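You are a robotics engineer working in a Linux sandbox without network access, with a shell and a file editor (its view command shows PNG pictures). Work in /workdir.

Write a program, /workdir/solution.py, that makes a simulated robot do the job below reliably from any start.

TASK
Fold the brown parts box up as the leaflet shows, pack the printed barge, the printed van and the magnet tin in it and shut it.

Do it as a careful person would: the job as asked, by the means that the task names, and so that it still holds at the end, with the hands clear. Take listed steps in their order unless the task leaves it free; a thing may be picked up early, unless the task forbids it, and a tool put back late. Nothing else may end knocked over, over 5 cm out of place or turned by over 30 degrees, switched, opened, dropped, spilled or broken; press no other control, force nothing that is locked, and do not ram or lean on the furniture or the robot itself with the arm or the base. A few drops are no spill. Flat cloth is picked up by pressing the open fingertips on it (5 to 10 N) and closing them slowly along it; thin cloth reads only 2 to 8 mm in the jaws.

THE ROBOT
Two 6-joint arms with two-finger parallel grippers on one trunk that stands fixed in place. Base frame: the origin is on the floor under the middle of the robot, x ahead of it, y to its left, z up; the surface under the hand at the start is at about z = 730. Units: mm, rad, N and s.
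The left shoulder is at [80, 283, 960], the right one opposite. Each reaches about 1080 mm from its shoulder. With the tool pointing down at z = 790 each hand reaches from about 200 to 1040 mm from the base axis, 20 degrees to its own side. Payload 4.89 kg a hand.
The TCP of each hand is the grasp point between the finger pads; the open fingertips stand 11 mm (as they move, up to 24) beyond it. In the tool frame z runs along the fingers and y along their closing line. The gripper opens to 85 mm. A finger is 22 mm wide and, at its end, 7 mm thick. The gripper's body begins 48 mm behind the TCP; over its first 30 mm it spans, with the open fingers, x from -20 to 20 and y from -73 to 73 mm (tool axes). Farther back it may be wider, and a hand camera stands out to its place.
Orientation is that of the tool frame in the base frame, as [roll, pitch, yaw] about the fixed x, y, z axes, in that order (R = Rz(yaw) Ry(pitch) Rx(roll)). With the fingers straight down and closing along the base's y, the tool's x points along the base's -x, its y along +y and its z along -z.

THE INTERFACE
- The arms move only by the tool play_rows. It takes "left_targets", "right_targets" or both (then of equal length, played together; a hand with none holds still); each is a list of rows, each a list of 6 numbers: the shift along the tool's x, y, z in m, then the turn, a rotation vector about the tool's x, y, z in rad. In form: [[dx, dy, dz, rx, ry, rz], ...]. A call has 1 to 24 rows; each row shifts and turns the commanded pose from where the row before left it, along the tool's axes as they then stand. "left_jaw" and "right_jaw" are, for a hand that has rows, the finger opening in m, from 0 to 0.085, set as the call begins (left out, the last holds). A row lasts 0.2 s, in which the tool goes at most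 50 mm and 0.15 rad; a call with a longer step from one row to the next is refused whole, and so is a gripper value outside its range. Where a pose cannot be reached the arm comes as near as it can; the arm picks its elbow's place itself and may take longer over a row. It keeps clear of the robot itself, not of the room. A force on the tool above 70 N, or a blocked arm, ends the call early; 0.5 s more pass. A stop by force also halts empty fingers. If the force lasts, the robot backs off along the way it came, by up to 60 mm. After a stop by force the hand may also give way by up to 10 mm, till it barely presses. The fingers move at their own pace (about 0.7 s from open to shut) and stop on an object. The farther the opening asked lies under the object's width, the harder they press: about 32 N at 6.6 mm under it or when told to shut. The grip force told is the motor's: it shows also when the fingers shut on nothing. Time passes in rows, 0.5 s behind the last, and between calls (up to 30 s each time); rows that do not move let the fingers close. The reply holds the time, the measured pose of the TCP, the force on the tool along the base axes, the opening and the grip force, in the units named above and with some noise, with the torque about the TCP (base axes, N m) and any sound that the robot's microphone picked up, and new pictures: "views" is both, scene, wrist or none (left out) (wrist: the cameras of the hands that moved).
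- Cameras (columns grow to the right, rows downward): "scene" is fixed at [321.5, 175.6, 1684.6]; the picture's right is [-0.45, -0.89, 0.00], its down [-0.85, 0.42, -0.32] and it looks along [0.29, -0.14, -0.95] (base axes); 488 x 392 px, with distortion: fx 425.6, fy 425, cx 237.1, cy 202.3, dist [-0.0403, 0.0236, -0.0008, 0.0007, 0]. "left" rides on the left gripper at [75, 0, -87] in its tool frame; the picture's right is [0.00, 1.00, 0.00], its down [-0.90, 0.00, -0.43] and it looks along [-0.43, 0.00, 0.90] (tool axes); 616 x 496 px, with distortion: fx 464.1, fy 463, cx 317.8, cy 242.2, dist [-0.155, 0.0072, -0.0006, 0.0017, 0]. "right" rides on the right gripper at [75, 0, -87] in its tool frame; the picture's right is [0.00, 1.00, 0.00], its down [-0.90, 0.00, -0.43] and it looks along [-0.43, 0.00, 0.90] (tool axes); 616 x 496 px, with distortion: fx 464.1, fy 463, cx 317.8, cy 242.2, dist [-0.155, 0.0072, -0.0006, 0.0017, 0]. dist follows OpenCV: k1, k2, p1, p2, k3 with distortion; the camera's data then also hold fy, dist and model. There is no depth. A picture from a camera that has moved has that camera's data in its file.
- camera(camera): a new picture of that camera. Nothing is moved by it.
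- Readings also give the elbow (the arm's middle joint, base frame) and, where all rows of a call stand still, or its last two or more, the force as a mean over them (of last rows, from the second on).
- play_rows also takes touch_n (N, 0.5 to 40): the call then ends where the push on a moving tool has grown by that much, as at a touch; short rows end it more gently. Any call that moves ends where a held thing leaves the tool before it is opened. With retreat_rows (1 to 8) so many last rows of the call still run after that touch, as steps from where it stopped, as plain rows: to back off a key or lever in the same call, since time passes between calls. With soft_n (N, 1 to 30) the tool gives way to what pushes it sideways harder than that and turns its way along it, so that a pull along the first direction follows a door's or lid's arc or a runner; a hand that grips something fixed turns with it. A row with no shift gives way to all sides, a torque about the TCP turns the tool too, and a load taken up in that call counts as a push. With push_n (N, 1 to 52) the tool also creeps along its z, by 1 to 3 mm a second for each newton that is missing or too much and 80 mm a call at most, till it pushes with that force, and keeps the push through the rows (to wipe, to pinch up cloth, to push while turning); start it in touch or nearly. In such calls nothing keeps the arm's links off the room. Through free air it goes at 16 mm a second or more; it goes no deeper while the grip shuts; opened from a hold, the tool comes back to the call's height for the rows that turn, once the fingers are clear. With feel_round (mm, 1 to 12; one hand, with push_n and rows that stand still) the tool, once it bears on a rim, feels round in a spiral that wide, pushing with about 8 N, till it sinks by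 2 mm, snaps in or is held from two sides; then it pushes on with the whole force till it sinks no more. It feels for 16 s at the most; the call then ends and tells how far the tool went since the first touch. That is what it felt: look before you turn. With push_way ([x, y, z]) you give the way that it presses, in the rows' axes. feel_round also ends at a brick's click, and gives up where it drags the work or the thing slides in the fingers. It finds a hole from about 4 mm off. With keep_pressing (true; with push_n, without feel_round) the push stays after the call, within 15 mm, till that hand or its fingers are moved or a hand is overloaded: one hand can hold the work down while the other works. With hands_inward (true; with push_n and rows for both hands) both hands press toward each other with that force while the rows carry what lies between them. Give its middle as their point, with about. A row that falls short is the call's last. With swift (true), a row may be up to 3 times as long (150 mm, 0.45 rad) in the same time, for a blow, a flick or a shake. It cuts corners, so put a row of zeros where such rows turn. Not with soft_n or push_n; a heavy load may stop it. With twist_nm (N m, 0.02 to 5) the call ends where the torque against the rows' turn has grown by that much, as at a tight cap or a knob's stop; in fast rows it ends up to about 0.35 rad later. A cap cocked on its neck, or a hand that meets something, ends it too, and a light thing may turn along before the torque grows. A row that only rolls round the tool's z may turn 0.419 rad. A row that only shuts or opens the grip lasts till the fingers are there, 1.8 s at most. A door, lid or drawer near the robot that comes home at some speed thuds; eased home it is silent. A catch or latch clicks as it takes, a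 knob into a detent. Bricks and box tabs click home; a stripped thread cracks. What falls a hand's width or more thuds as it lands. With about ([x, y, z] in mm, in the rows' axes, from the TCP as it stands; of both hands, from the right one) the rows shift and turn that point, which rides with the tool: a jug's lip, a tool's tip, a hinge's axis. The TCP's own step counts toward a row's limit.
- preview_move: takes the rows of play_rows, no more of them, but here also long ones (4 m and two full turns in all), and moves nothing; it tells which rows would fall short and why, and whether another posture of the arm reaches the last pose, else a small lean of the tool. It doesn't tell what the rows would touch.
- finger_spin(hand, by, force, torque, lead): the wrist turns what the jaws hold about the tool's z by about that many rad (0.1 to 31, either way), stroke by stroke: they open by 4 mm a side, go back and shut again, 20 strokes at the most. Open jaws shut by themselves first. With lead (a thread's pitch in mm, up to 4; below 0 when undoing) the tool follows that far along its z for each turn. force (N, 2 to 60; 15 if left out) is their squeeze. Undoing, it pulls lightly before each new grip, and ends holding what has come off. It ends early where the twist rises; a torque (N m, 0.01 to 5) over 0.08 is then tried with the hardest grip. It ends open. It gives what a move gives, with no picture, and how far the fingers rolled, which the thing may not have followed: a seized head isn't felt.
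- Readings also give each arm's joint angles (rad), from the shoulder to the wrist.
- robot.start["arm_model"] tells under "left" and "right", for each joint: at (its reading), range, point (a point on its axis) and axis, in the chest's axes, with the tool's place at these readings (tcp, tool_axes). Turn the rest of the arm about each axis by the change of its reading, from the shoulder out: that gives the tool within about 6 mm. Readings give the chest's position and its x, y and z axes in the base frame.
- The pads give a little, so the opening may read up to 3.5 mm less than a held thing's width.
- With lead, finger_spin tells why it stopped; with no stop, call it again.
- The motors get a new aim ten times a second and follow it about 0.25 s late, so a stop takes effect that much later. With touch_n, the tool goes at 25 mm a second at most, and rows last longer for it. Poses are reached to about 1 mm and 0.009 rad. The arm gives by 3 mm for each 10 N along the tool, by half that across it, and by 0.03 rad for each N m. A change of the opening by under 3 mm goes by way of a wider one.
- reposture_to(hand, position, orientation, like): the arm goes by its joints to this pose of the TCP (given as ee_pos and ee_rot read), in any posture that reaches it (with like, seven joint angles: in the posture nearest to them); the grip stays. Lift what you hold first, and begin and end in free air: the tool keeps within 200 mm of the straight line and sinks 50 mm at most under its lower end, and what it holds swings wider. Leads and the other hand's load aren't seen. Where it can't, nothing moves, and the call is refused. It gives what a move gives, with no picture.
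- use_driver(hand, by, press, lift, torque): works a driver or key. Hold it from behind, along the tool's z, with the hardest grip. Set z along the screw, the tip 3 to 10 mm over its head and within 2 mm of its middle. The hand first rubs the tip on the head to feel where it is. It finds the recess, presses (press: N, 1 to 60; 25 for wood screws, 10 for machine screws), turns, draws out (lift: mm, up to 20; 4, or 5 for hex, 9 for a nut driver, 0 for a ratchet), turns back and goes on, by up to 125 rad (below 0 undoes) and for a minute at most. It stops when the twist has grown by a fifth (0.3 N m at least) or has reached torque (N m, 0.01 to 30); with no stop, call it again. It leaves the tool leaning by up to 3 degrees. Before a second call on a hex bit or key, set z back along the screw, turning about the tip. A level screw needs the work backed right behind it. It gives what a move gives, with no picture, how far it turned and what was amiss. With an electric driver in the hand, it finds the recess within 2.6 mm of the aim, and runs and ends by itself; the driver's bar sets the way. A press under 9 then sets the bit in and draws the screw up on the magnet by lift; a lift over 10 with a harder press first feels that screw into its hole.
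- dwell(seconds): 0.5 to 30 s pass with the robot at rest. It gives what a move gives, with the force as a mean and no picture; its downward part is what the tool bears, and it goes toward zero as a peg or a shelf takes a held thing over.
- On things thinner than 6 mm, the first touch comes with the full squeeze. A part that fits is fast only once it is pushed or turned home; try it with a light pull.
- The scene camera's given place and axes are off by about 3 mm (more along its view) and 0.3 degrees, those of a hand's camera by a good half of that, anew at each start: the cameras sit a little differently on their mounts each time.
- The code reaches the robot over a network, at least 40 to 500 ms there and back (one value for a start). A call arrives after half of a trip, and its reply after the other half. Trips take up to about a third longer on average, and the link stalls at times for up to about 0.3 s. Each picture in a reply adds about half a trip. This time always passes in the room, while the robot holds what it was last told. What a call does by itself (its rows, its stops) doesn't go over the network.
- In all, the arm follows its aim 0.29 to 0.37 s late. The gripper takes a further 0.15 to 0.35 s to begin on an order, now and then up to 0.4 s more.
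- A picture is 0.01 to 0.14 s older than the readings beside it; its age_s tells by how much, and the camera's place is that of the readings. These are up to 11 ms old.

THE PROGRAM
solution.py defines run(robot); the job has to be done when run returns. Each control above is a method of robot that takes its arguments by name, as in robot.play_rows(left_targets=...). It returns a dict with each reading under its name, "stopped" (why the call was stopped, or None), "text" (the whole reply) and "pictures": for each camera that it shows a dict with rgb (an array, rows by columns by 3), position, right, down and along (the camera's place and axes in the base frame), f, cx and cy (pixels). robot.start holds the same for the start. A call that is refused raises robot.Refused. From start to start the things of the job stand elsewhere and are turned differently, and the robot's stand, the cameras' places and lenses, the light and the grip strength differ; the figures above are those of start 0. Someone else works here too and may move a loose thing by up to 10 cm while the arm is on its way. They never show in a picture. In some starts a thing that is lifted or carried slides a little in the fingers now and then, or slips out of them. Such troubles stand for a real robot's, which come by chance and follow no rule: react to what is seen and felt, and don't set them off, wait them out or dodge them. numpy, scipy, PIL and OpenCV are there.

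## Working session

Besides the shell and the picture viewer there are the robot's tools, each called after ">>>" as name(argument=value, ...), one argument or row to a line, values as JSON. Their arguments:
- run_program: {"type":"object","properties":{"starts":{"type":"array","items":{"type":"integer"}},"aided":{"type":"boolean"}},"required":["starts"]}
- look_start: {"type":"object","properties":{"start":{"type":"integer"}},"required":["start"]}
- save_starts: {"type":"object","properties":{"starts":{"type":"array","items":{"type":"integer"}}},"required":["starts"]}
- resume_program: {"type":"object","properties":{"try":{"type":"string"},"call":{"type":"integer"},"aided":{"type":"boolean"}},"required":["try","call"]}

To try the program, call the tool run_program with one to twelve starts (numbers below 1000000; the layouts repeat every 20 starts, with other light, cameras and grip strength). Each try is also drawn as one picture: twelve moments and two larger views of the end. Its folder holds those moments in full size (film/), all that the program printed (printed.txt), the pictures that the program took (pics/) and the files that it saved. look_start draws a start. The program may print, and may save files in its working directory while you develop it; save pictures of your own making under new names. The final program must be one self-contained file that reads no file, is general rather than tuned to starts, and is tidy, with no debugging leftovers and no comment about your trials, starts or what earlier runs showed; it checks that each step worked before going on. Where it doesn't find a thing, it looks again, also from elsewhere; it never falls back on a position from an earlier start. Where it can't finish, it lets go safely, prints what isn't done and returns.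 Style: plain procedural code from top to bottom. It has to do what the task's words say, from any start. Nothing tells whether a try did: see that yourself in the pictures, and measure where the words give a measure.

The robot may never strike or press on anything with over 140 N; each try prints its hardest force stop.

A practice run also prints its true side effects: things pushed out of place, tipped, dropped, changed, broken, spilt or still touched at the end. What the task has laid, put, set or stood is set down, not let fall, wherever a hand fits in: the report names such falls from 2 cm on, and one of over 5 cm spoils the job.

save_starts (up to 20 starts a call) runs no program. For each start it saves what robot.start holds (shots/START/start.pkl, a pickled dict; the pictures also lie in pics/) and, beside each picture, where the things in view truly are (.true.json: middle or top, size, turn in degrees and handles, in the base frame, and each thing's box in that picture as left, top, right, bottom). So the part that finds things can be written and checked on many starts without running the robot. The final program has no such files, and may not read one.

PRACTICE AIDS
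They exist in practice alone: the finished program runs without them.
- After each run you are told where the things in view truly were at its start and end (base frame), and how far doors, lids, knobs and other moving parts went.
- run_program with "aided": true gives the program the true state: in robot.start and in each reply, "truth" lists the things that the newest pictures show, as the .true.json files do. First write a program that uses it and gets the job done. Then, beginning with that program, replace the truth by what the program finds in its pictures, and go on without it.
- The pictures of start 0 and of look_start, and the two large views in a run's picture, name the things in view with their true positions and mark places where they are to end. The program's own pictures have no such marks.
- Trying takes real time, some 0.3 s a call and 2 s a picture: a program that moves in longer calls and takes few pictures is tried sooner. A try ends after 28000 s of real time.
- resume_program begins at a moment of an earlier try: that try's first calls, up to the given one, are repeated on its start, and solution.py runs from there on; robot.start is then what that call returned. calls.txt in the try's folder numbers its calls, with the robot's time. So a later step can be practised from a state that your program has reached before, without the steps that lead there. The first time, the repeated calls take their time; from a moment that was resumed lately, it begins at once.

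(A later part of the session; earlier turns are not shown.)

View /workdir/tmp/m0.png

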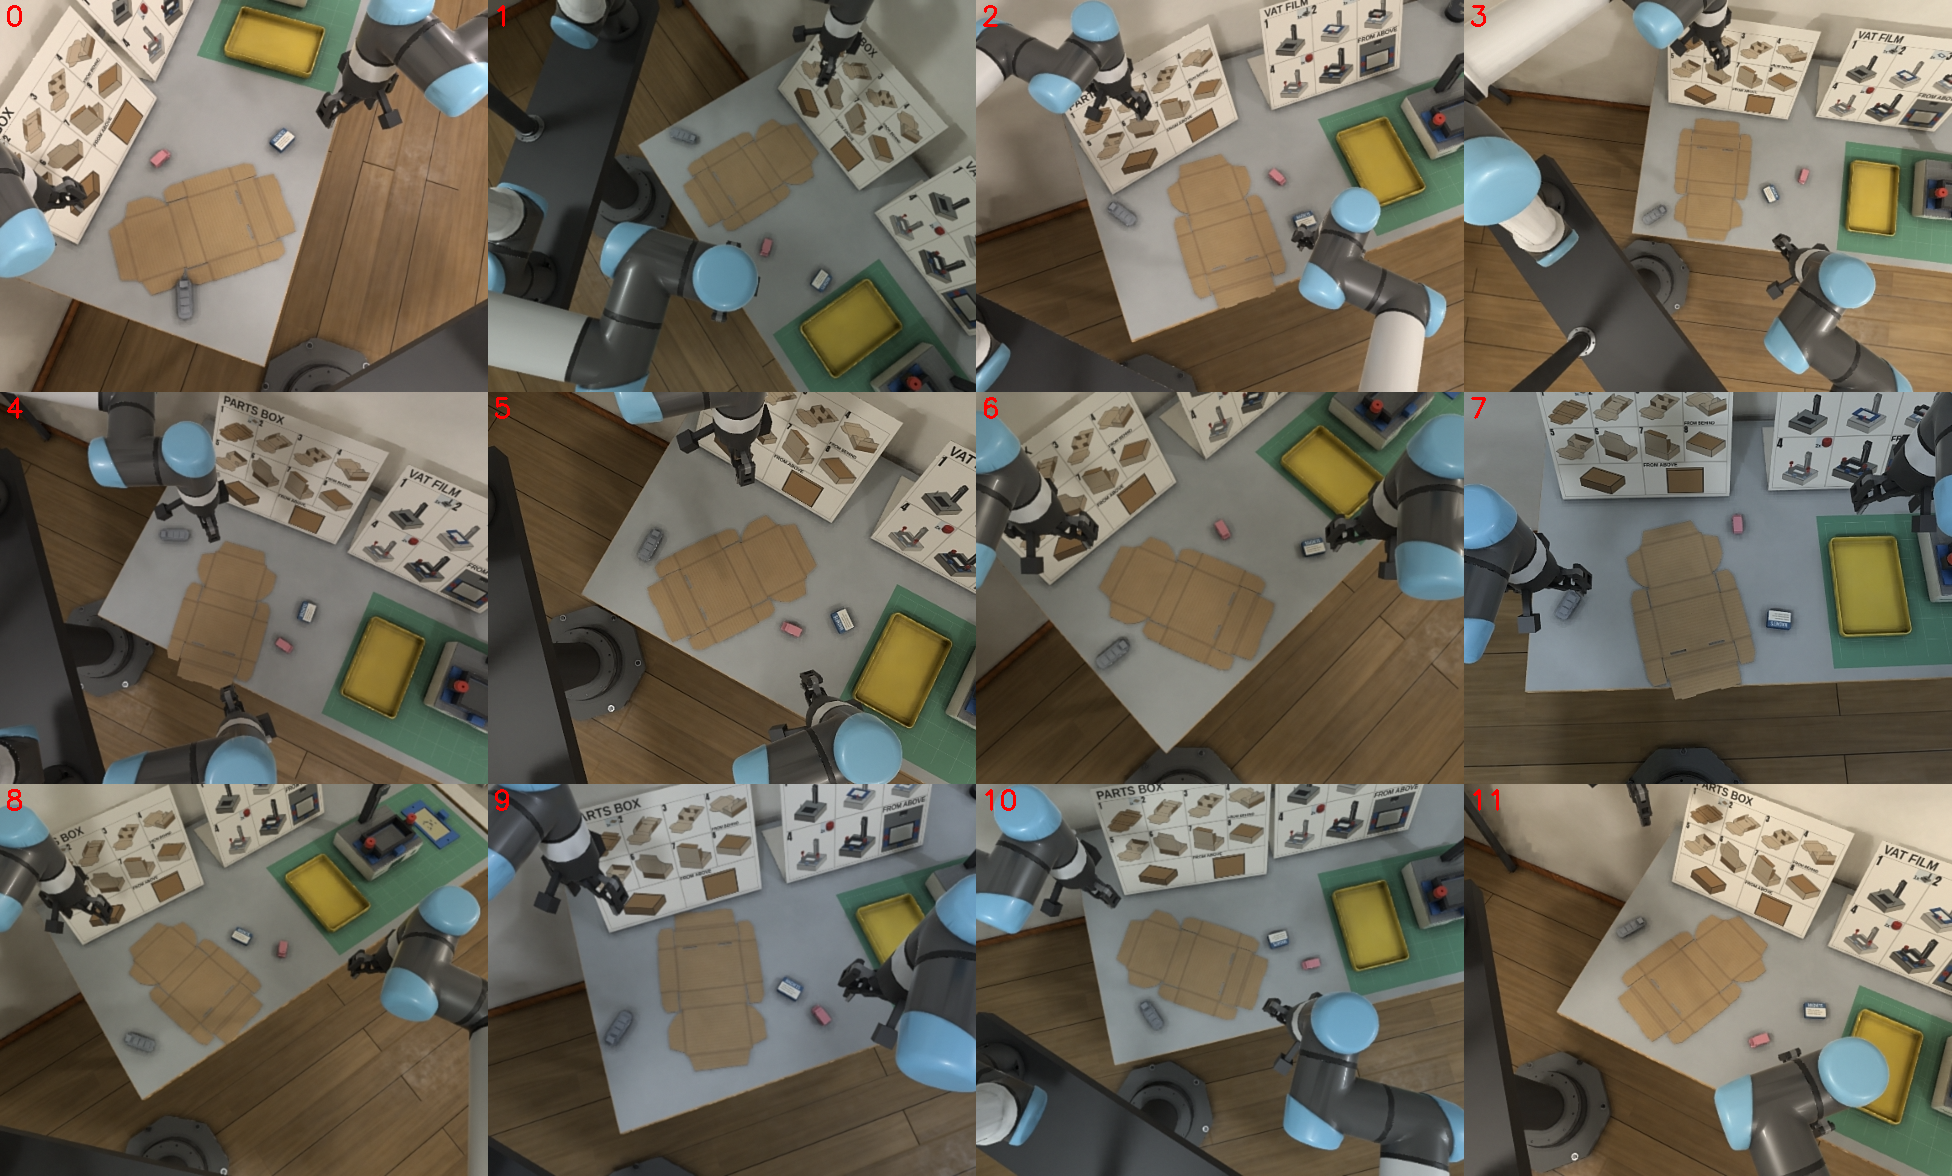

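View /workdir/tmp/m1.png

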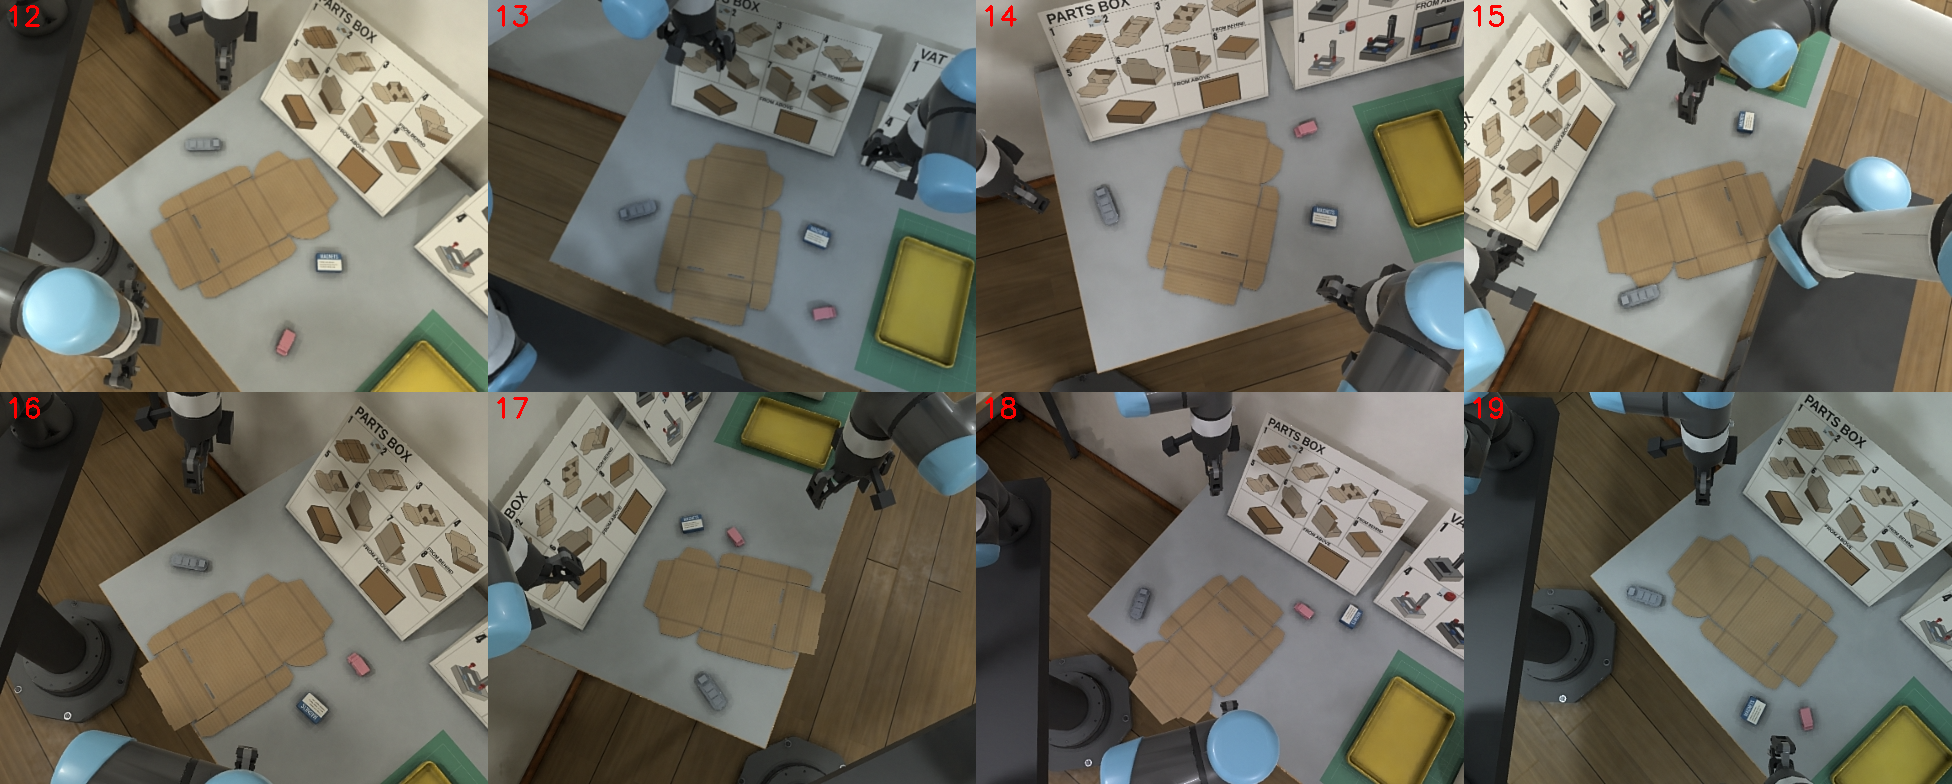

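```bash
cd /workdir; python3 - <<'EOF'
import json,numpy as np
# part geometry in box frame from all starts
from collections import defaultdict
acc=defaultdict(list)
for s in range(20):
    t={}
    for c in ['scene','left','right']:
        for th in json.load(open(f'shots/{s}/pics/000_{c}.true.json'))['things']:
            t[th['name']]=th
    b=t['brown parts box']; c=np.array(b['centre']); y=np.radians(b['yaw'])
    R=np.array([[np.cos(y),-np.sin(y),0],[np.sin(y),np.cos(y),0],[0,0,1]])
    for n,th in t.items():
        if n.startswith('brown') and 'pivot' in th:
            acc[n].append(np.r_[R.T@(np.array(th['centre'])-c),R.T@(np.array(th['pivot'])-c),R.T@np.array(th['axis']),R.T@(np.array(th.get('handles',[c])[0])-c), th['shut_open']])
    L=t.get('parts box leaflet')
    out=[]
    for n in ['printed barge','printed van','magnet tin','parts box leaflet']:
        if n in t: out.append(np.round(R.T@(np.array(t[n]['centre'])-c))[:2])
    print(s,c[:2],b['yaw'],out, L and L['yaw']-b['yaw'])
np.set_printoptions(suppress=True,precision=1,linewidth=200)
for n,v in acc.items():
    print(n[16:].ljust(20),len(v),np.mean(v,0))
EOF
cat > solution.py <<'EOF'
import numpy as np, cv2
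from scipy.spatial.transform import Rotation as Rot

def run(robot):
    st={'r':robot.start}
    def pose(h):
        r=st['r']; return np.array(r[h+'_ee_pos']), Rot.from_euler('xyz',r[h+'_ee_rot']).as_matrix()
    def goto(h,p,R,views='none'):
        p0,R0=pose(h)
        rv=Rot.from_matrix(R0.T@R).as_rotvec()
        n=int(max(np.linalg.norm(p-p0)/40,np.linalg.norm(rv)/0.13))+1
        rows=[]
        Rc=R0
        for i in range(n):
            rows.append(list(Rc.T@(p-p0)/n/1000)+list(rv/n))
            Rc=Rc@Rot.from_rotvec(rv/n).as_matrix()
        for i in range(0,n,24):
            st['r']=robot.play_rows(**{h+'_targets':rows[i:i+24]},views='none')
        print(st['r']['text'])
    def look(h,cam,target,up):
        # camera at cam looking to target, picture's down ~ -up
        a=np.array(target,float)-cam; a/=np.linalg.norm(a)
        d=-np.array(up,float); d-=a*(a@d); d/=np.linalg.norm(d)
        r=np.cross(d,a)
        Cw=np.c_[r,d,a]
        Ct=np.c_[[0,1,0],[-.902,0,-.4316],[-.4316,0,.902]]
        R=Cw@Ct.T
        R=Rot.from_matrix(R).as_matrix()
        goto(h,np.array(cam)-R@np.array([75,0,-87]),R)
        r=robot.camera(camera=h)
        print(r.keys())
    # start 0
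    c=np.array([895,313,863.]); y=np.radians(-49); u=np.array([np.cos(y),np.sin(y),0]); n=np.array([u[1],-u[0],0])
    nn=n*0.8+np.array([0,0,.6])
    goto('right',np.array([500,-400,1000.]),pose('right')[1])
    goto('left',np.array([600,200,1000.]),pose('left')[1])
    look('left',c+nn*420+np.array([0,0,40]),c+np.array([0,0,40]),[0,0,-1])
    for du in (-110,0,110):
        look('left',c+nn*250+u*du+[0,0,20],c+u*du+[0,0,20],[0,0,-1])
    b=np.array([587,86,731.])
    look('left',b+[0,50,420],b+[0,50,0],[-1,0,0])
    look('left',b+[0,-60,250],b+[0,-60,0],[-1,0,0])
    look('left',b+[0,120,250],b+[0,120,0],[-1,0,0])
    robot.camera(camera='scene')
EOF
```

```text
0 [587.  86.] -8.0 [array([-145.,  131.]), array([200.,  93.]), array([ 150., -206.]), array([273., 268.])] -41.0
1 [558.  -9.] -46.0 [array([-212.,  -71.]), array([217., -48.]), array([379.,  31.]), array([ 12., 378.])] 2.0
2 [553. -80.] -48.0 [array([-249.,  163.]), array([186., 138.]), array([212.,  -2.]), array([-86., 379.])] 17.0
3 [586. 196.] 136.0 [array([178., 193.]), array([-310.,    8.]), array([-204.,   80.]), array([ -35., -291.])] -182.0
4 [ 579. -155.] -36.0 [array([-209.,  230.]), array([189.,  11.]), array([225., 120.]), array([ 56., 456.])] -6.0
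5 [593.  63.] -80.0 [array([-172., -100.]), array([177., 122.]), array([215., 245.]), array([-248.,  311.])] 32.0
6 [600. -71.] -22.0 [array([-190.,  148.]), array([202.,  35.]), array([ 249., -193.]), array([129., 375.])] -24.0
7 [528. -58.] -78.0 [array([-264.,  116.]), array([168., 218.]), array([196., -40.])] None
8 [626. -57.] -31.0 [array([-232.,   24.]), array([244., -89.]), array([195.,  29.]), array([ 83., 399.])] -17.0
9 [735. 117.] 123.0 [array([228., 139.]), array([-250.,  161.]), array([-188.,   87.]), array([  62., -259.])] -168.0
10 [593. 105.] 13.0 [array([-178.,  106.]), array([ 102., -273.]), array([ 140., -165.]), array([307., 158.])] -62.0
11 [629.  71.] -70.0 [array([-223.,   -4.]), array([244.,  52.]), array([280., 215.]), array([-119.,  352.])] 23.0
12 [ 596. -115.] -58.0 [array([-211.,   46.]), array([275., -14.]), array([178., 152.]), array([-79., 370.])] 12.0
13 [403.  25.] -79.0 [array([-201.,   49.]), array([ 242., -101.]), array([208.,  63.]), array([ 34., 401.])] -9.0
14 [711. -56.] -74.0 [array([-237.,  -13.]), array([150., 258.]), array([225.,  67.]), array([-177.,  308.])] 28.0
15 [ 337. -354.] -52.0 [array([-132.,  203.]), array([333., -33.]), array([ 216., -160.])] None
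16 [603. -90.] -48.0 [array([-232.,   59.]), array([169., 238.]), array([189., 103.])] None
17 [555. -34.] -37.0 [array([-213.,   51.]), array([166.,  87.]), array([177., 202.]), array([ 73., 432.])] -11.0
18 [600.  47.] 127.0 [array([206.,  93.]), array([-110., -194.]), array([-208., -269.]), array([  41., -389.])] -172.0
19 [726.  23.] 53.0 [array([-144.,  258.]), array([-122., -211.]), array([-184., -107.]), array([296.,  30.])] -95.0
lid flap             15 [  0.2 237.9   0.    0.1 219.6   0.    1.    0.    0.    0.3 248.5   0.   90.    0. ]
lid                  16 [  0.2 163.2   0.    0.  106.6   0.    1.    0.    0.    0.    0.    0.   90.    0. ]
right lid wing       12 [ 93.8 165.8   0.   77.1 163.3   0.    0.   -1.    0.  106.1 176.4   0.   90.    0. ]
inner wall           14 [   0.1 -135.7    0.    -0.  -113.2    0.    -1.    -0.     0.     0.1 -149.7    0.    90.     0. ]
left lid wing        19 [ -93.5  165.9    0.   -77.   163.4    0.    -0.     1.     0.  -105.9  176.4    0.    90.     0. ]
wall top             13 [   0.1 -110.1    0.     0.  -106.6    0.    -1.    -0.     0.     0.     0.     0.    90.     0. ]
back wall            18 [ 0.2 84.3  0.   0.1 61.5  0.   1.  -0.   0.   0.   0.   0.  90.   0. ]
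right front ear      16 [ 104.   -86.8    0.   104.6  -58.3    0.    -1.     0.     0.    99.6 -109.     0.    90.     0. ]
right back ear       15 [104.   83.6   0.  104.8  58.2   0.    1.   -0.    0.   99.8 102.6   0.   90.    0. ]
front wall           12 [ -0.1 -84.3   0.   -0.  -61.6   0.   -1.   -0.    0.    0.    0.    0.   90.    0. ]
left back ear        15 [-103.9   83.5    0.  -104.8   58.1    0.     1.     0.     0.   -94.9  102.6    0.    90.     0. ]
left side            12 [-104.1    0.2    0.   -81.5    0.1    0.     0.     1.     0.     0.     0.     0.    90.     0. ]
right side           14 [104.1  -0.    0.   81.5   0.1   0.   -0.   -1.    0.    0.    0.    0.   90.    0. ]
left front ear       7 [-103.9  -87.1    0.  -104.5  -58.5    0.    -1.    -0.     0.   -94.6 -109.2    0.    90.     0. ]
```

>>> run_program(
  starts=[0],
  aided=true,
)

```text
start 0: the program ran to its end; ended at 21 s after 17 calls; force stops 0; side effects: none; picture: runs/003_start0/film.png
truly, at the start (base frame, mm): brown parts box middle [587.0, 86.0, 731.0], turned -8.0 degrees; printed barge middle [462.0, 236.0, 739.0], turned 159.0 degrees; brown parts box inside top [587.0, 88.0, 733.0], turned -8.0 degrees; printed van middle [798.0, 150.0, 739.0], turned -70.0 degrees; magnet tin middle [707.0, -139.0, 738.0], turned -70.0 degrees; brown parts box lid flap middle [621.0, 321.0, 731.0], turned to 0.0 degrees (shut 90.0, open 0.0); brown parts box lid middle [611.0, 248.0, 731.0], turned to -0.0 degrees (shut 90.0, open 0.0); brown parts box right lid wing middle [704.0, 237.0, 731.0], turned to 0.0 degrees (shut 90.0, open 0.0); parts box leaflet middle [895.0, 313.0, 863.0], turned -49.0 degrees; brown parts box inner wall middle [568.0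, -48.0, 731.0], turned to -0.0 degrees (shut 90.0, open 0.0); brown parts box left lid wing middle [519.0, 264.0, 731.0], turned to 0.0 degrees (shut 90.0, open 0.0); brown parts box wall top middle [571.0, -23.0, 731.0], turned to -0.0 degrees (shut 90.0, open 0.0); brown parts box back wall middle [599.0, 169.0, 731.0], turned to 0.0 degrees (shut 90.0, open 0.0); brown parts box right front ear middle [678.0, -15.0, 731.0], turned to -0.0 degrees (shut 90.0, open 0.0); brown parts box right back ear middle [702.0, 154.0, 731.0], turned to 0.0 degrees (shut 90.0, open 0.0); brown parts box front wall middle [575.0, 3.0, 731.0], turned to -0.0 degrees (shut 90.0, open 0.0)
truly, at the end (base frame, mm): brown parts box middle [587.0, 86.0, 731.0], turned -8.0 degrees; printed barge middle [462.0, 236.0, 739.0], turned 159.0 degrees; brown parts box inside top [587.0, 88.0, 733.0], turned -8.0 degrees; printed van middle [798.0, 150.0, 739.0], turned -70.0 degrees; magnet tin middle [707.0, -139.0, 738.0], turned -70.0 degrees; brown parts box back wall middle [599.0, 169.0, 731.0], turned to 0.0 degrees (shut 90.0, open 0.0); brown parts box lid middle [611.0, 248.0, 731.0], turned to -0.0 degrees (shut 90.0, open 0.0); brown parts box right lid wing middle [704.0, 237.0, 731.0], turned to 0.0 degrees (shut 90.0, open 0.0); brown parts box right back ear middle [702.0, 154.0, 731.0], turned to 0.0 degrees (shut 90.0, open 0.0); brown parts box left lid wing middle [519.0, 264.0, 731.0], turned to 0.0 degrees (shut 90.0, open 0.0); brown parts box lid flap middle [621.0, 321.0, 731.0], turned to 0.0 degrees (shut 90.0, open 0.0); brown parts box left back ear middle [496.0, 184.0, 731.0], turned to -0.0 degrees (shut 90.0, open 0.0); brown parts box right side middle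 [690.0, 71.0, 731.0], turned to 0.0 degrees (shut 90.0, open 0.0); brown parts box left side middle [484.0, 101.0, 731.0], turned to -0.0 degrees (shut 90.0, open 0.0); brown parts box front wall middle [575.0, 3.0, 731.0], turned to -0.0 degrees (shut 90.0, open 0.0); brown parts box right front ear middle [678.0, -15.0, 731.0], turned to -0.0 degrees (shut 90.0, open 0.0)
truly, parts that move: brown parts box lid flap turns from 90 (shut) to 0 (open) degrees: 0 at the start, 0 to 0 on the way, 0 at the end; brown parts box lid turns from 90 (shut) to 0 (open) degrees: -0 at the start, -0 to -0 on the way, -0 at the end; brown parts box right lid wing turns from 90 (shut) to 0 (open) degrees: 0 at the start, 0 to 0 on the way, 0 at the end; brown parts box inner wall turns from 90 (shut) to 0 (open) degrees: -0 at the start, -0 to -0 on the way, -0 at the end; brown parts box left lid wing turns from 90 (shut) to 0 (open) degrees: 0 at the start, 0 to 0 on the way, 0 at the end; brown parts box wall top turns from 90 (shut) to 0 (open) degrees: -0 at the start, -0 to -0 on the way, -0 at the end; brown parts box back wall turns from 90 (shut) to 0 (open) degrees: 0 at the start, 0 to 0 on the way, 0 at the end; brown parts box right front ear turns from 90 (shut) to 0 (open) degrees: -0 at the start, -0 to -0 on the way, -0 at the end
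d', 'text', 'taken', 'truth', 'pictures'])
clock: 15.5
left_ee_pos: [618.3, 136.1, 1040.1]
left_ee_rot: [-3.137, -0.445, 3.14]
left_force: [0.3, -0.1, -0.4]
left_wrist_torque: [0.01, -0.02, -0.01]
left_opening: 85.4
left_grasp_force: 0.1
left_joint angles: [0.216, 0.559, 0.0, 1.061, 1.187, 1.475, 0.194]
left_elbow: [277.8, 364.1, 1319.9]
right_ee_pos: [500.5, -398.7, 999.6]
right_ee_rot: [-3.142, 0.0, 3.141]
right_force: [0.5, -0.2, 0.2]
right_wrist_torque: [0.0, 0.03, 0.0]
right_opening: 85.2
right_grasp_force: 0.0
right_joint angles: [-0.26, -0.108, 0.0, 2.046, 1.939, 1.571, -0.26]
right_elbow: [17.7, -401.7, 1384.1]
left joints allow a turn about the tool's z of: [3.142, -2.793]
chest position: [-0.0, 0.2, 960.1]
chest axes: [[1.0, 0.0, 0.0], [0.0, 1.0, 0.0], [0.0, 0.0, 1.0]]
dict_keys(['stopped', 'text', 'taken', 'truth', 'pictures'])
clock: 17.9
left_ee_pos: [616.8, 25.8, 868.4]
left_ee_rot: [-3.138, -0.45, 3.14]
left_force: [-0.1, -0.1, -0.6]
left_wrist_torque: [0.01, -0.01, -0.02]
left_opening: 85.4
left_grasp_force: 0.0
left_joint angles: [0.361, 0.78, 0.0, 1.141, 1.497, 1.414, 0.326]
left_elbow: [338.8, 307.6, 1259.8]
right_ee_pos: [500.5, -398.8, 999.5]
right_ee_rot: [-3.142, 0.0, 3.141]
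right_force: [-0.2, 0.4, 0.4]
right_wrist_torque: [0.05, -0.01, -0.01]
right_opening: 85.2
right_grasp_force: 0.1
right_joint angles: [-0.26, -0.108, 0.0, 2.047, 1.939, 1.571, -0.26]
right_elbow: [17.7, -401.7, 1384.1]
left joints allow a turn about the tool's z of: [3.316, -2.618]
chest position: [0.1, 0.1, 960.1]
chest axes: [[1.0, -0.0001, -0.0001], [0.0001, 1.0, 0.0001], [0.0001, -0.0001, 1.0]]
dict_keys(['stopped', 'text', 'taken', 'truth', 'pictures'])
clock: 20.2
left_ee_pos: [615.6, 206.9, 871.3]
left_ee_rot: [3.14, -0.445, -3.14]
left_force: [-0.4, -0.3, -0.2]
left_wrist_torque: [0.0, -0.01, 0.02]
left_opening: 85.4
left_grasp_force: 0.1
left_joint angles: [0.119, 0.602, 0.0, 1.438, 1.599, 1.522, 0.108]
left_elbow: [298.8, 383.9, 1313.9]
right_ee_pos: [500.5, -398.5, 999.6]
right_ee_rot: [-3.142, 0.0, 3.141]
right_force: [0.3, -0.5, -0.5]
right_wrist_torque: [0.0, 0.0, 0.01]
right_opening: 85.2
right_grasp_force: 0.0
right_joint angles: [-0.26, -0.108, 0.0, 2.046, 1.939, 1.571, -0.26]
right_elbow: [16.3, -401.3, 1382.2]
left joints allow a turn about the tool's z of: [3.142, -2.967]
chest position: [-0.0, 0.3, 960.1]
chest axes: [[1.0, 0.0001, 0.0], [-0.0001, 1.0, -0.0001], [0.0, 0.0001, 1.0]]
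dict_keys(['stopped', 'text', 'taken', 'truth', 'pictures'])
```

```bash
cd /workdir; ls runs/003_start0 runs/003_start0/*/; cat runs/003_start0/calls.txt; python3 -c "
import cv2,glob
f=sorted(glob.glob('runs/003_start0/pics/*left.png'))
print(f)
ims=[cv2.imread(x) for x in f]
import numpy as np
a=[cv2.rotate(i,cv2.ROTATE_180) for i in ims[-7:-3]]
cv2.imwrite('tmp/a.png',cv2.resize(np.vstack([np.hstack(a[:2]),np.hstack(a[2:])]),None,fx=1.5,fy=1.5,interpolation=cv2.INTER_CUBIC))
cv2.imwrite('tmp/b.png',np.hstack(ims[-3:]))
"
```

```text
runs/003_start0:
calls.txt
film
film.png
pics
printed.txt
solution.py

runs/003_start0/film/:
00_0s.png
01_0s.png
02_6s.png
03_6s.png
04_12s.png
05_12s.png
06_18s.png
07_18s.png
08_21s.png
09_21s.png
10_21s.png
11_21s.png

runs/003_start0/pics/:
000_left.json
000_left.png
000_right.json
000_right.png
000_scene.json
000_scene.png
005_left.json
005_left.png
007_left.json
007_left.png
009_left.json
009_left.png
012_left.json
012_left.png
014_left.json
014_left.png
017_left.json
017_left.png
019_left.json
019_left.png
020_scene.json
020_scene.png
1 2.0 s play_rows
2 4.0 s play_rows
3 6.2 s play_rows
4 6.5 s camera
5 8.7 s play_rows
6 8.9 s camera
7 10.5 s play_rows
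8 10.7 s camera
9 12.5 s play_rows
10 12.7 s camera
11 15.5 s play_rows
12 15.7 s camera
13 17.9 s play_rows
14 18.2 s camera
15 20.2 s play_rows
16 20.4 s camera
17 20.7 s camera
['runs/003_start0/pics/000_left.png', 'runs/003_start0/pics/005_left.png', 'runs/003_start0/pics/007_left.png', 'runs/003_start0/pics/009_left.png', 'runs/003_start0/pics/012_left.png', 'runs/003_start0/pics/014_left.png', 'runs/003_start0/pics/017_left.png', 'runs/003_start0/pics/019_left.png']
```

View /workdir/tmp/a.png

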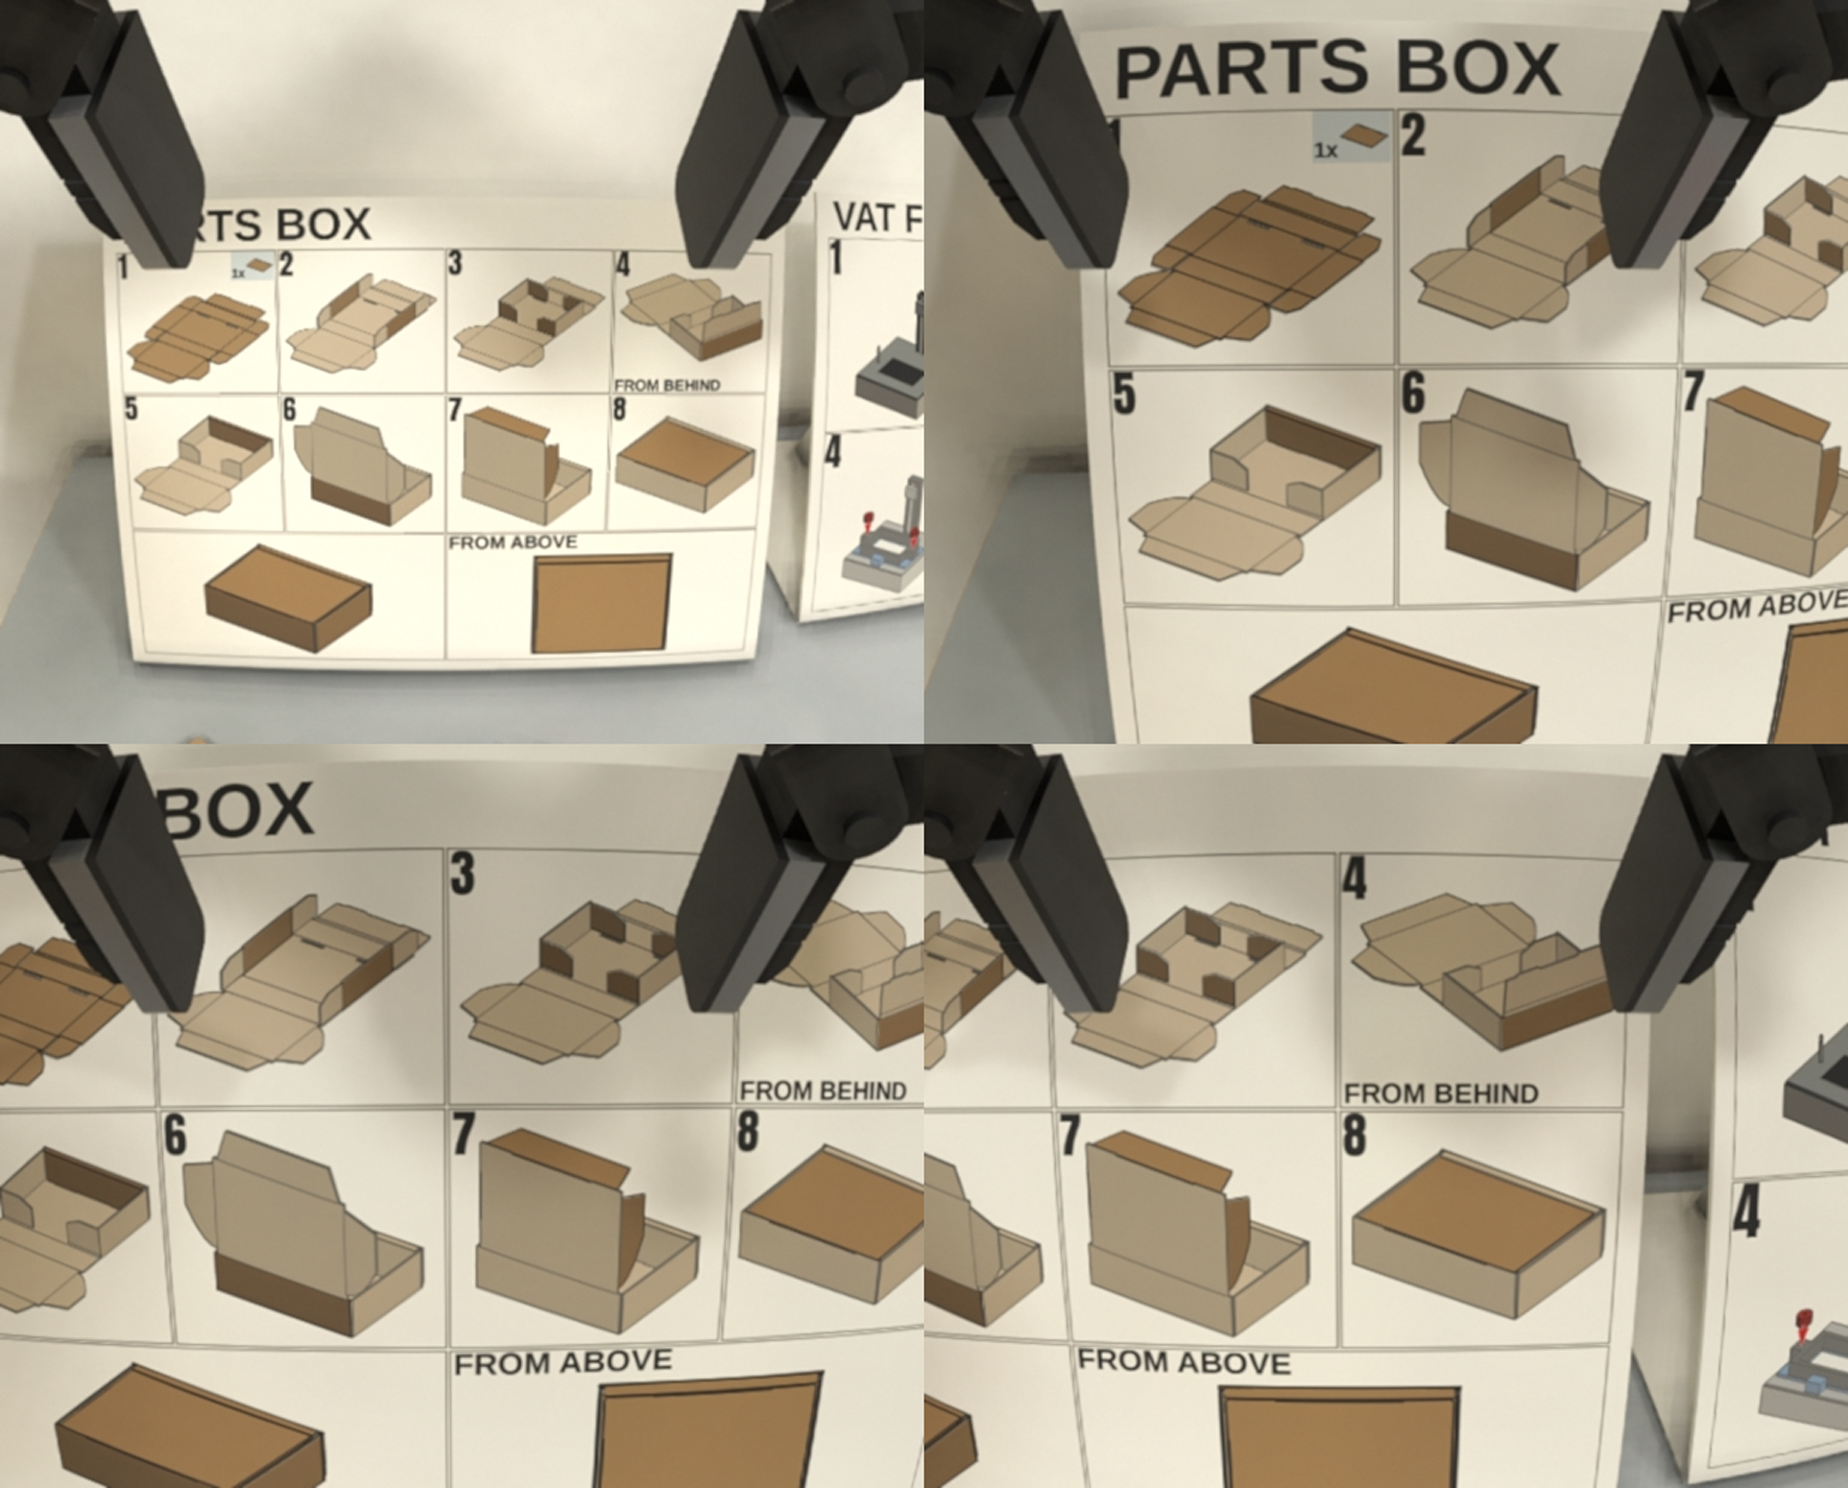

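View /workdir/tmp/b.png

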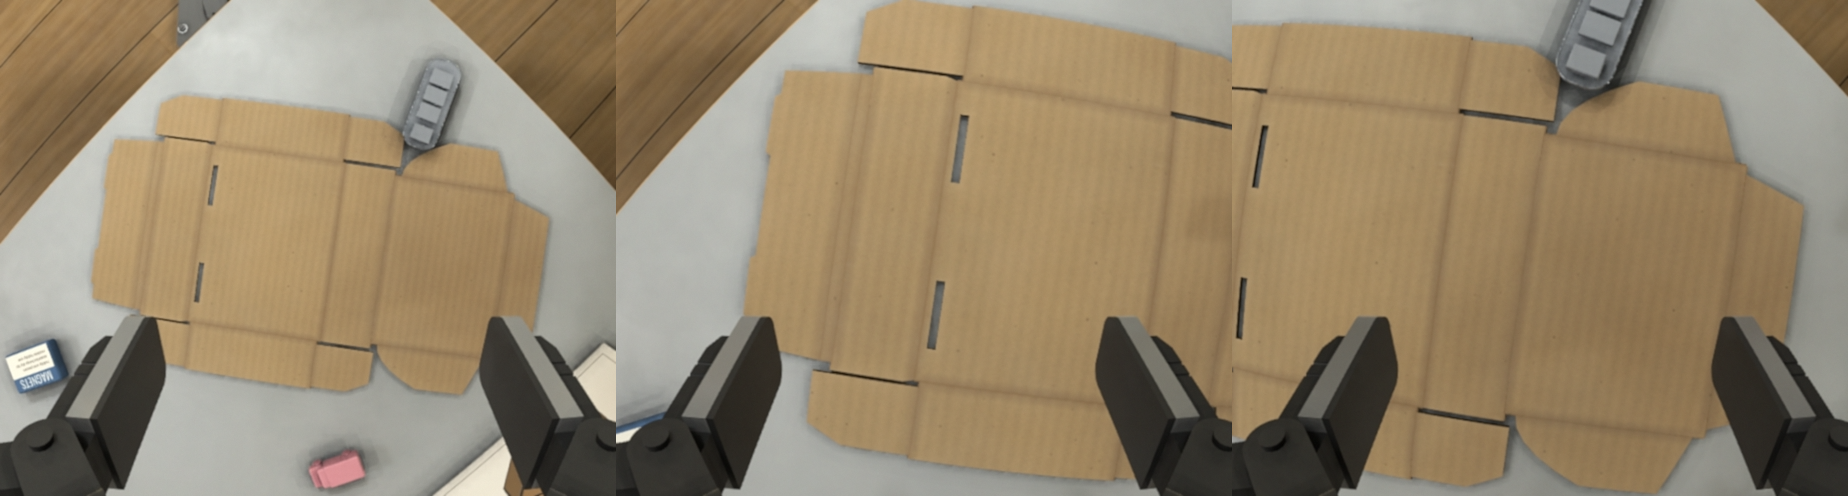

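View /workdir/runs/003_start0/film.png

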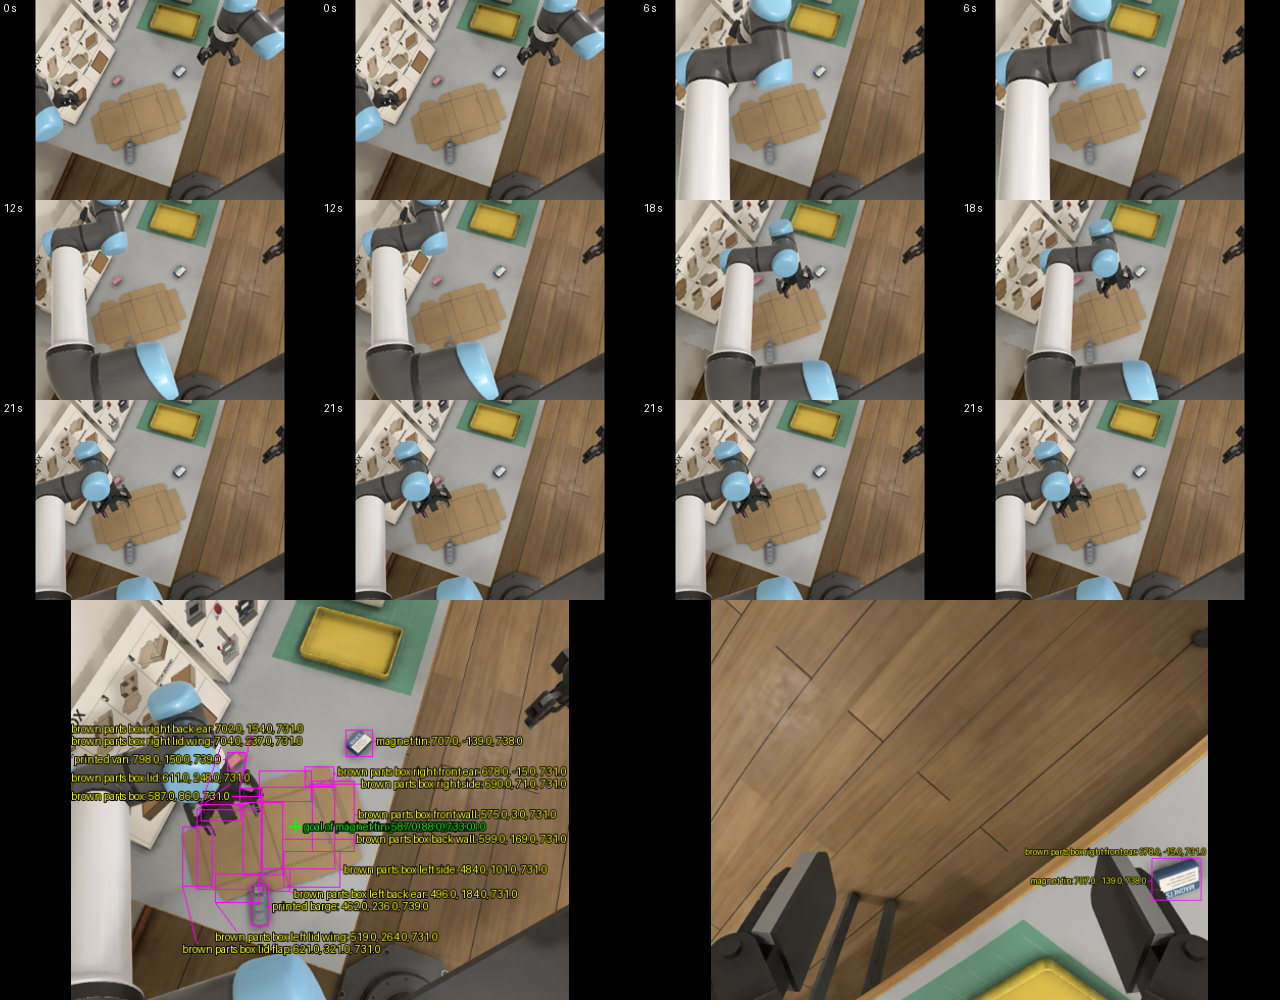

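```bash
cd /workdir; cat > tmp/vis.py <<'EOF'
import numpy as np, cv2, json
def load(p):
    c=json.load(open(p[:-4]+'.json')); c['rgb']=cv2.imread(p)[:,:,::-1].copy()
    for k in ['position','right','down','along','dist']: c[k]=np.array(c[k],float)
    return c
def project(c,P):
    P=np.asarray(P,float); d=P-c['position']
    z=d@c['along']; x=d@c['right']/z; y=d@c['down']/z
    k1,k2,p1,p2,k3=c['dist']; r2=x*x+y*y
    f=1+k1*r2+k2*r2*r2+k3*r2**3
    u=(x*f+2*p1*x*y+p2*(r2+2*x*x))*c['f']+c['cx']; v=(y*f+p1*(r2+2*y*y)+2*p2*x*y)*c['fy']+c['cy']
    bad=(z<=0)|(r2>1.3)
    return np.stack([np.where(bad,-99,u),np.where(bad,-99,v)],-1)
def rect(c,o,yaw,xr,yr,s,z):
    xs=np.arange(xr[0],xr[1],1/s); ys=np.arange(yr[1],yr[0],-1/s)
    X,Y=np.meshgrid(xs,ys)
    P=np.stack([o[0]+X*np.cos(yaw)-Y*np.sin(yaw),o[1]+X*np.sin(yaw)+Y*np.cos(yaw),X*0+z],-1)
    uv=project(c,P).astype(np.float32)
    return cv2.remap(c['rgb'],uv[...,0],uv[...,1],cv2.INTER_CUBIC)
def grid(im,xr,yr,s,step=20):
    im=im.copy()
    for x in range(int(np.ceil(xr[0]/step))*step,xr[1],step):
        for y in range(int(np.ceil(yr[0]/step))*step,yr[1],step):
            cv2.circle(im,(int((x-xr[0])*s),int((yr[1]-y)*s)),1,(255,0,0),-1)
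        cv2.putText(im,str(x),(int((x-xr[0])*s)-10,12),0,0.4,(0,0,255),1)
    for y in range(int(np.ceil(yr[0]/step))*step,yr[1],step):
        cv2.putText(im,str(y),(0,int((yr[1]-y)*s)+4),0,0.4,(0,0,255),1)
    return im
EOF
python3 -c "
import sys; sys.path.insert(0,'tmp')
from vis import *
a=rect(load('runs/003_start0/pics/017_left.png'),(587,86),np.radians(-8.2),(-140,140),(-170,80),5,733)
b=rect(load('runs/003_start0/pics/019_left.png'),(587,86),np.radians(-8.2),(-140,140),(30,280),5,733)
cv2.imwrite('tmp/a.png',grid(a,(-140,140),(-170,80),5,10)[:,:,::-1])
cv2.imwrite('tmp/b.png',grid(b,(-140,140),(30,280),5,10)[:,:,::-1])
"; head -c 1500 runs/003_start0/printed.txt
```

```text
clock: 2.0
left_ee_pos: [665.1, 373.0, 964.2]
left_ee_rot: [-3.141, 0.0, 3.141]
left_force: [0.7, -0.8, 0.2]
left_wrist_torque: [0.02, -0.02, -0.03]
left_opening: 85.4
left_grasp_force: 0.1
left_joint angles: [-0.145, 0.319, 0.0, 1.665, 1.984, 1.571, -0.145]
left_elbow: [195.7, 433.0, 1363.9]
right_ee_pos: [500.4, -398.6, 999.7]
right_ee_rot: [3.138, 0.002, 3.142]
right_force: [-0.3, -0.7, -0.7]
right_wrist_torque: [0.01, -0.01, -0.02]
right_opening: 85.2
right_grasp_force: 0.0
right_joint angles: [-0.262, -0.11, 0.0, 2.047, 1.941, 1.567, -0.262]
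right_elbow: [16.5, -402.3, 1382.7]
right joints allow a turn about the tool's z of: [3.316, -2.793]
chest position: [-0.0, 0.1, 960.1]
chest axes: [[1.0, -0.0001, 0.0], [0.0001, 1.0, 0.0], [0.0, 0.0, 1.0]]
clock: 4.0
left_ee_pos: [601.2, 199.9, 1000.1]
left_ee_rot: [3.14, 0.001, 3.141]
left_force: [1.3, 0.6, 0.3]
left_wrist_torque: [-0.01, 0.01, -0.01]
left_opening: 85.4
left_grasp_force: 0.1
left_joint angles: [0.155, 0.236, 0.0, 1.677, 1.913, 1.573, 0.155]
left_elbow: [158.5, 396.4, 1376.3]
right_ee_pos: [500.3, -398.7, 999.6]
right_ee_rot: [-3.142, 0.0, 3.141]
right_force: [0.4, -0.3, 0.2]
right_wrist_torque: [0.01, -0.03, 0.02]
right_opening: 85.2
right_grasp_force: 0.1
right_joint angles: [-0.26, -0.108, 0.0, 2.046, 1.939, 1.571, -0.26]
right_elbow: [20.6, -402.1, 1381.3]
left joints allow a turn about the tool's z of: [3.142, -2.793]
chest position: [-0.1, 0.1, 960.1]
chest axes: [[1.0, 0.0, 0.0], [0.0, 1.0, 0.0], [0.0, 0.0, 1
```

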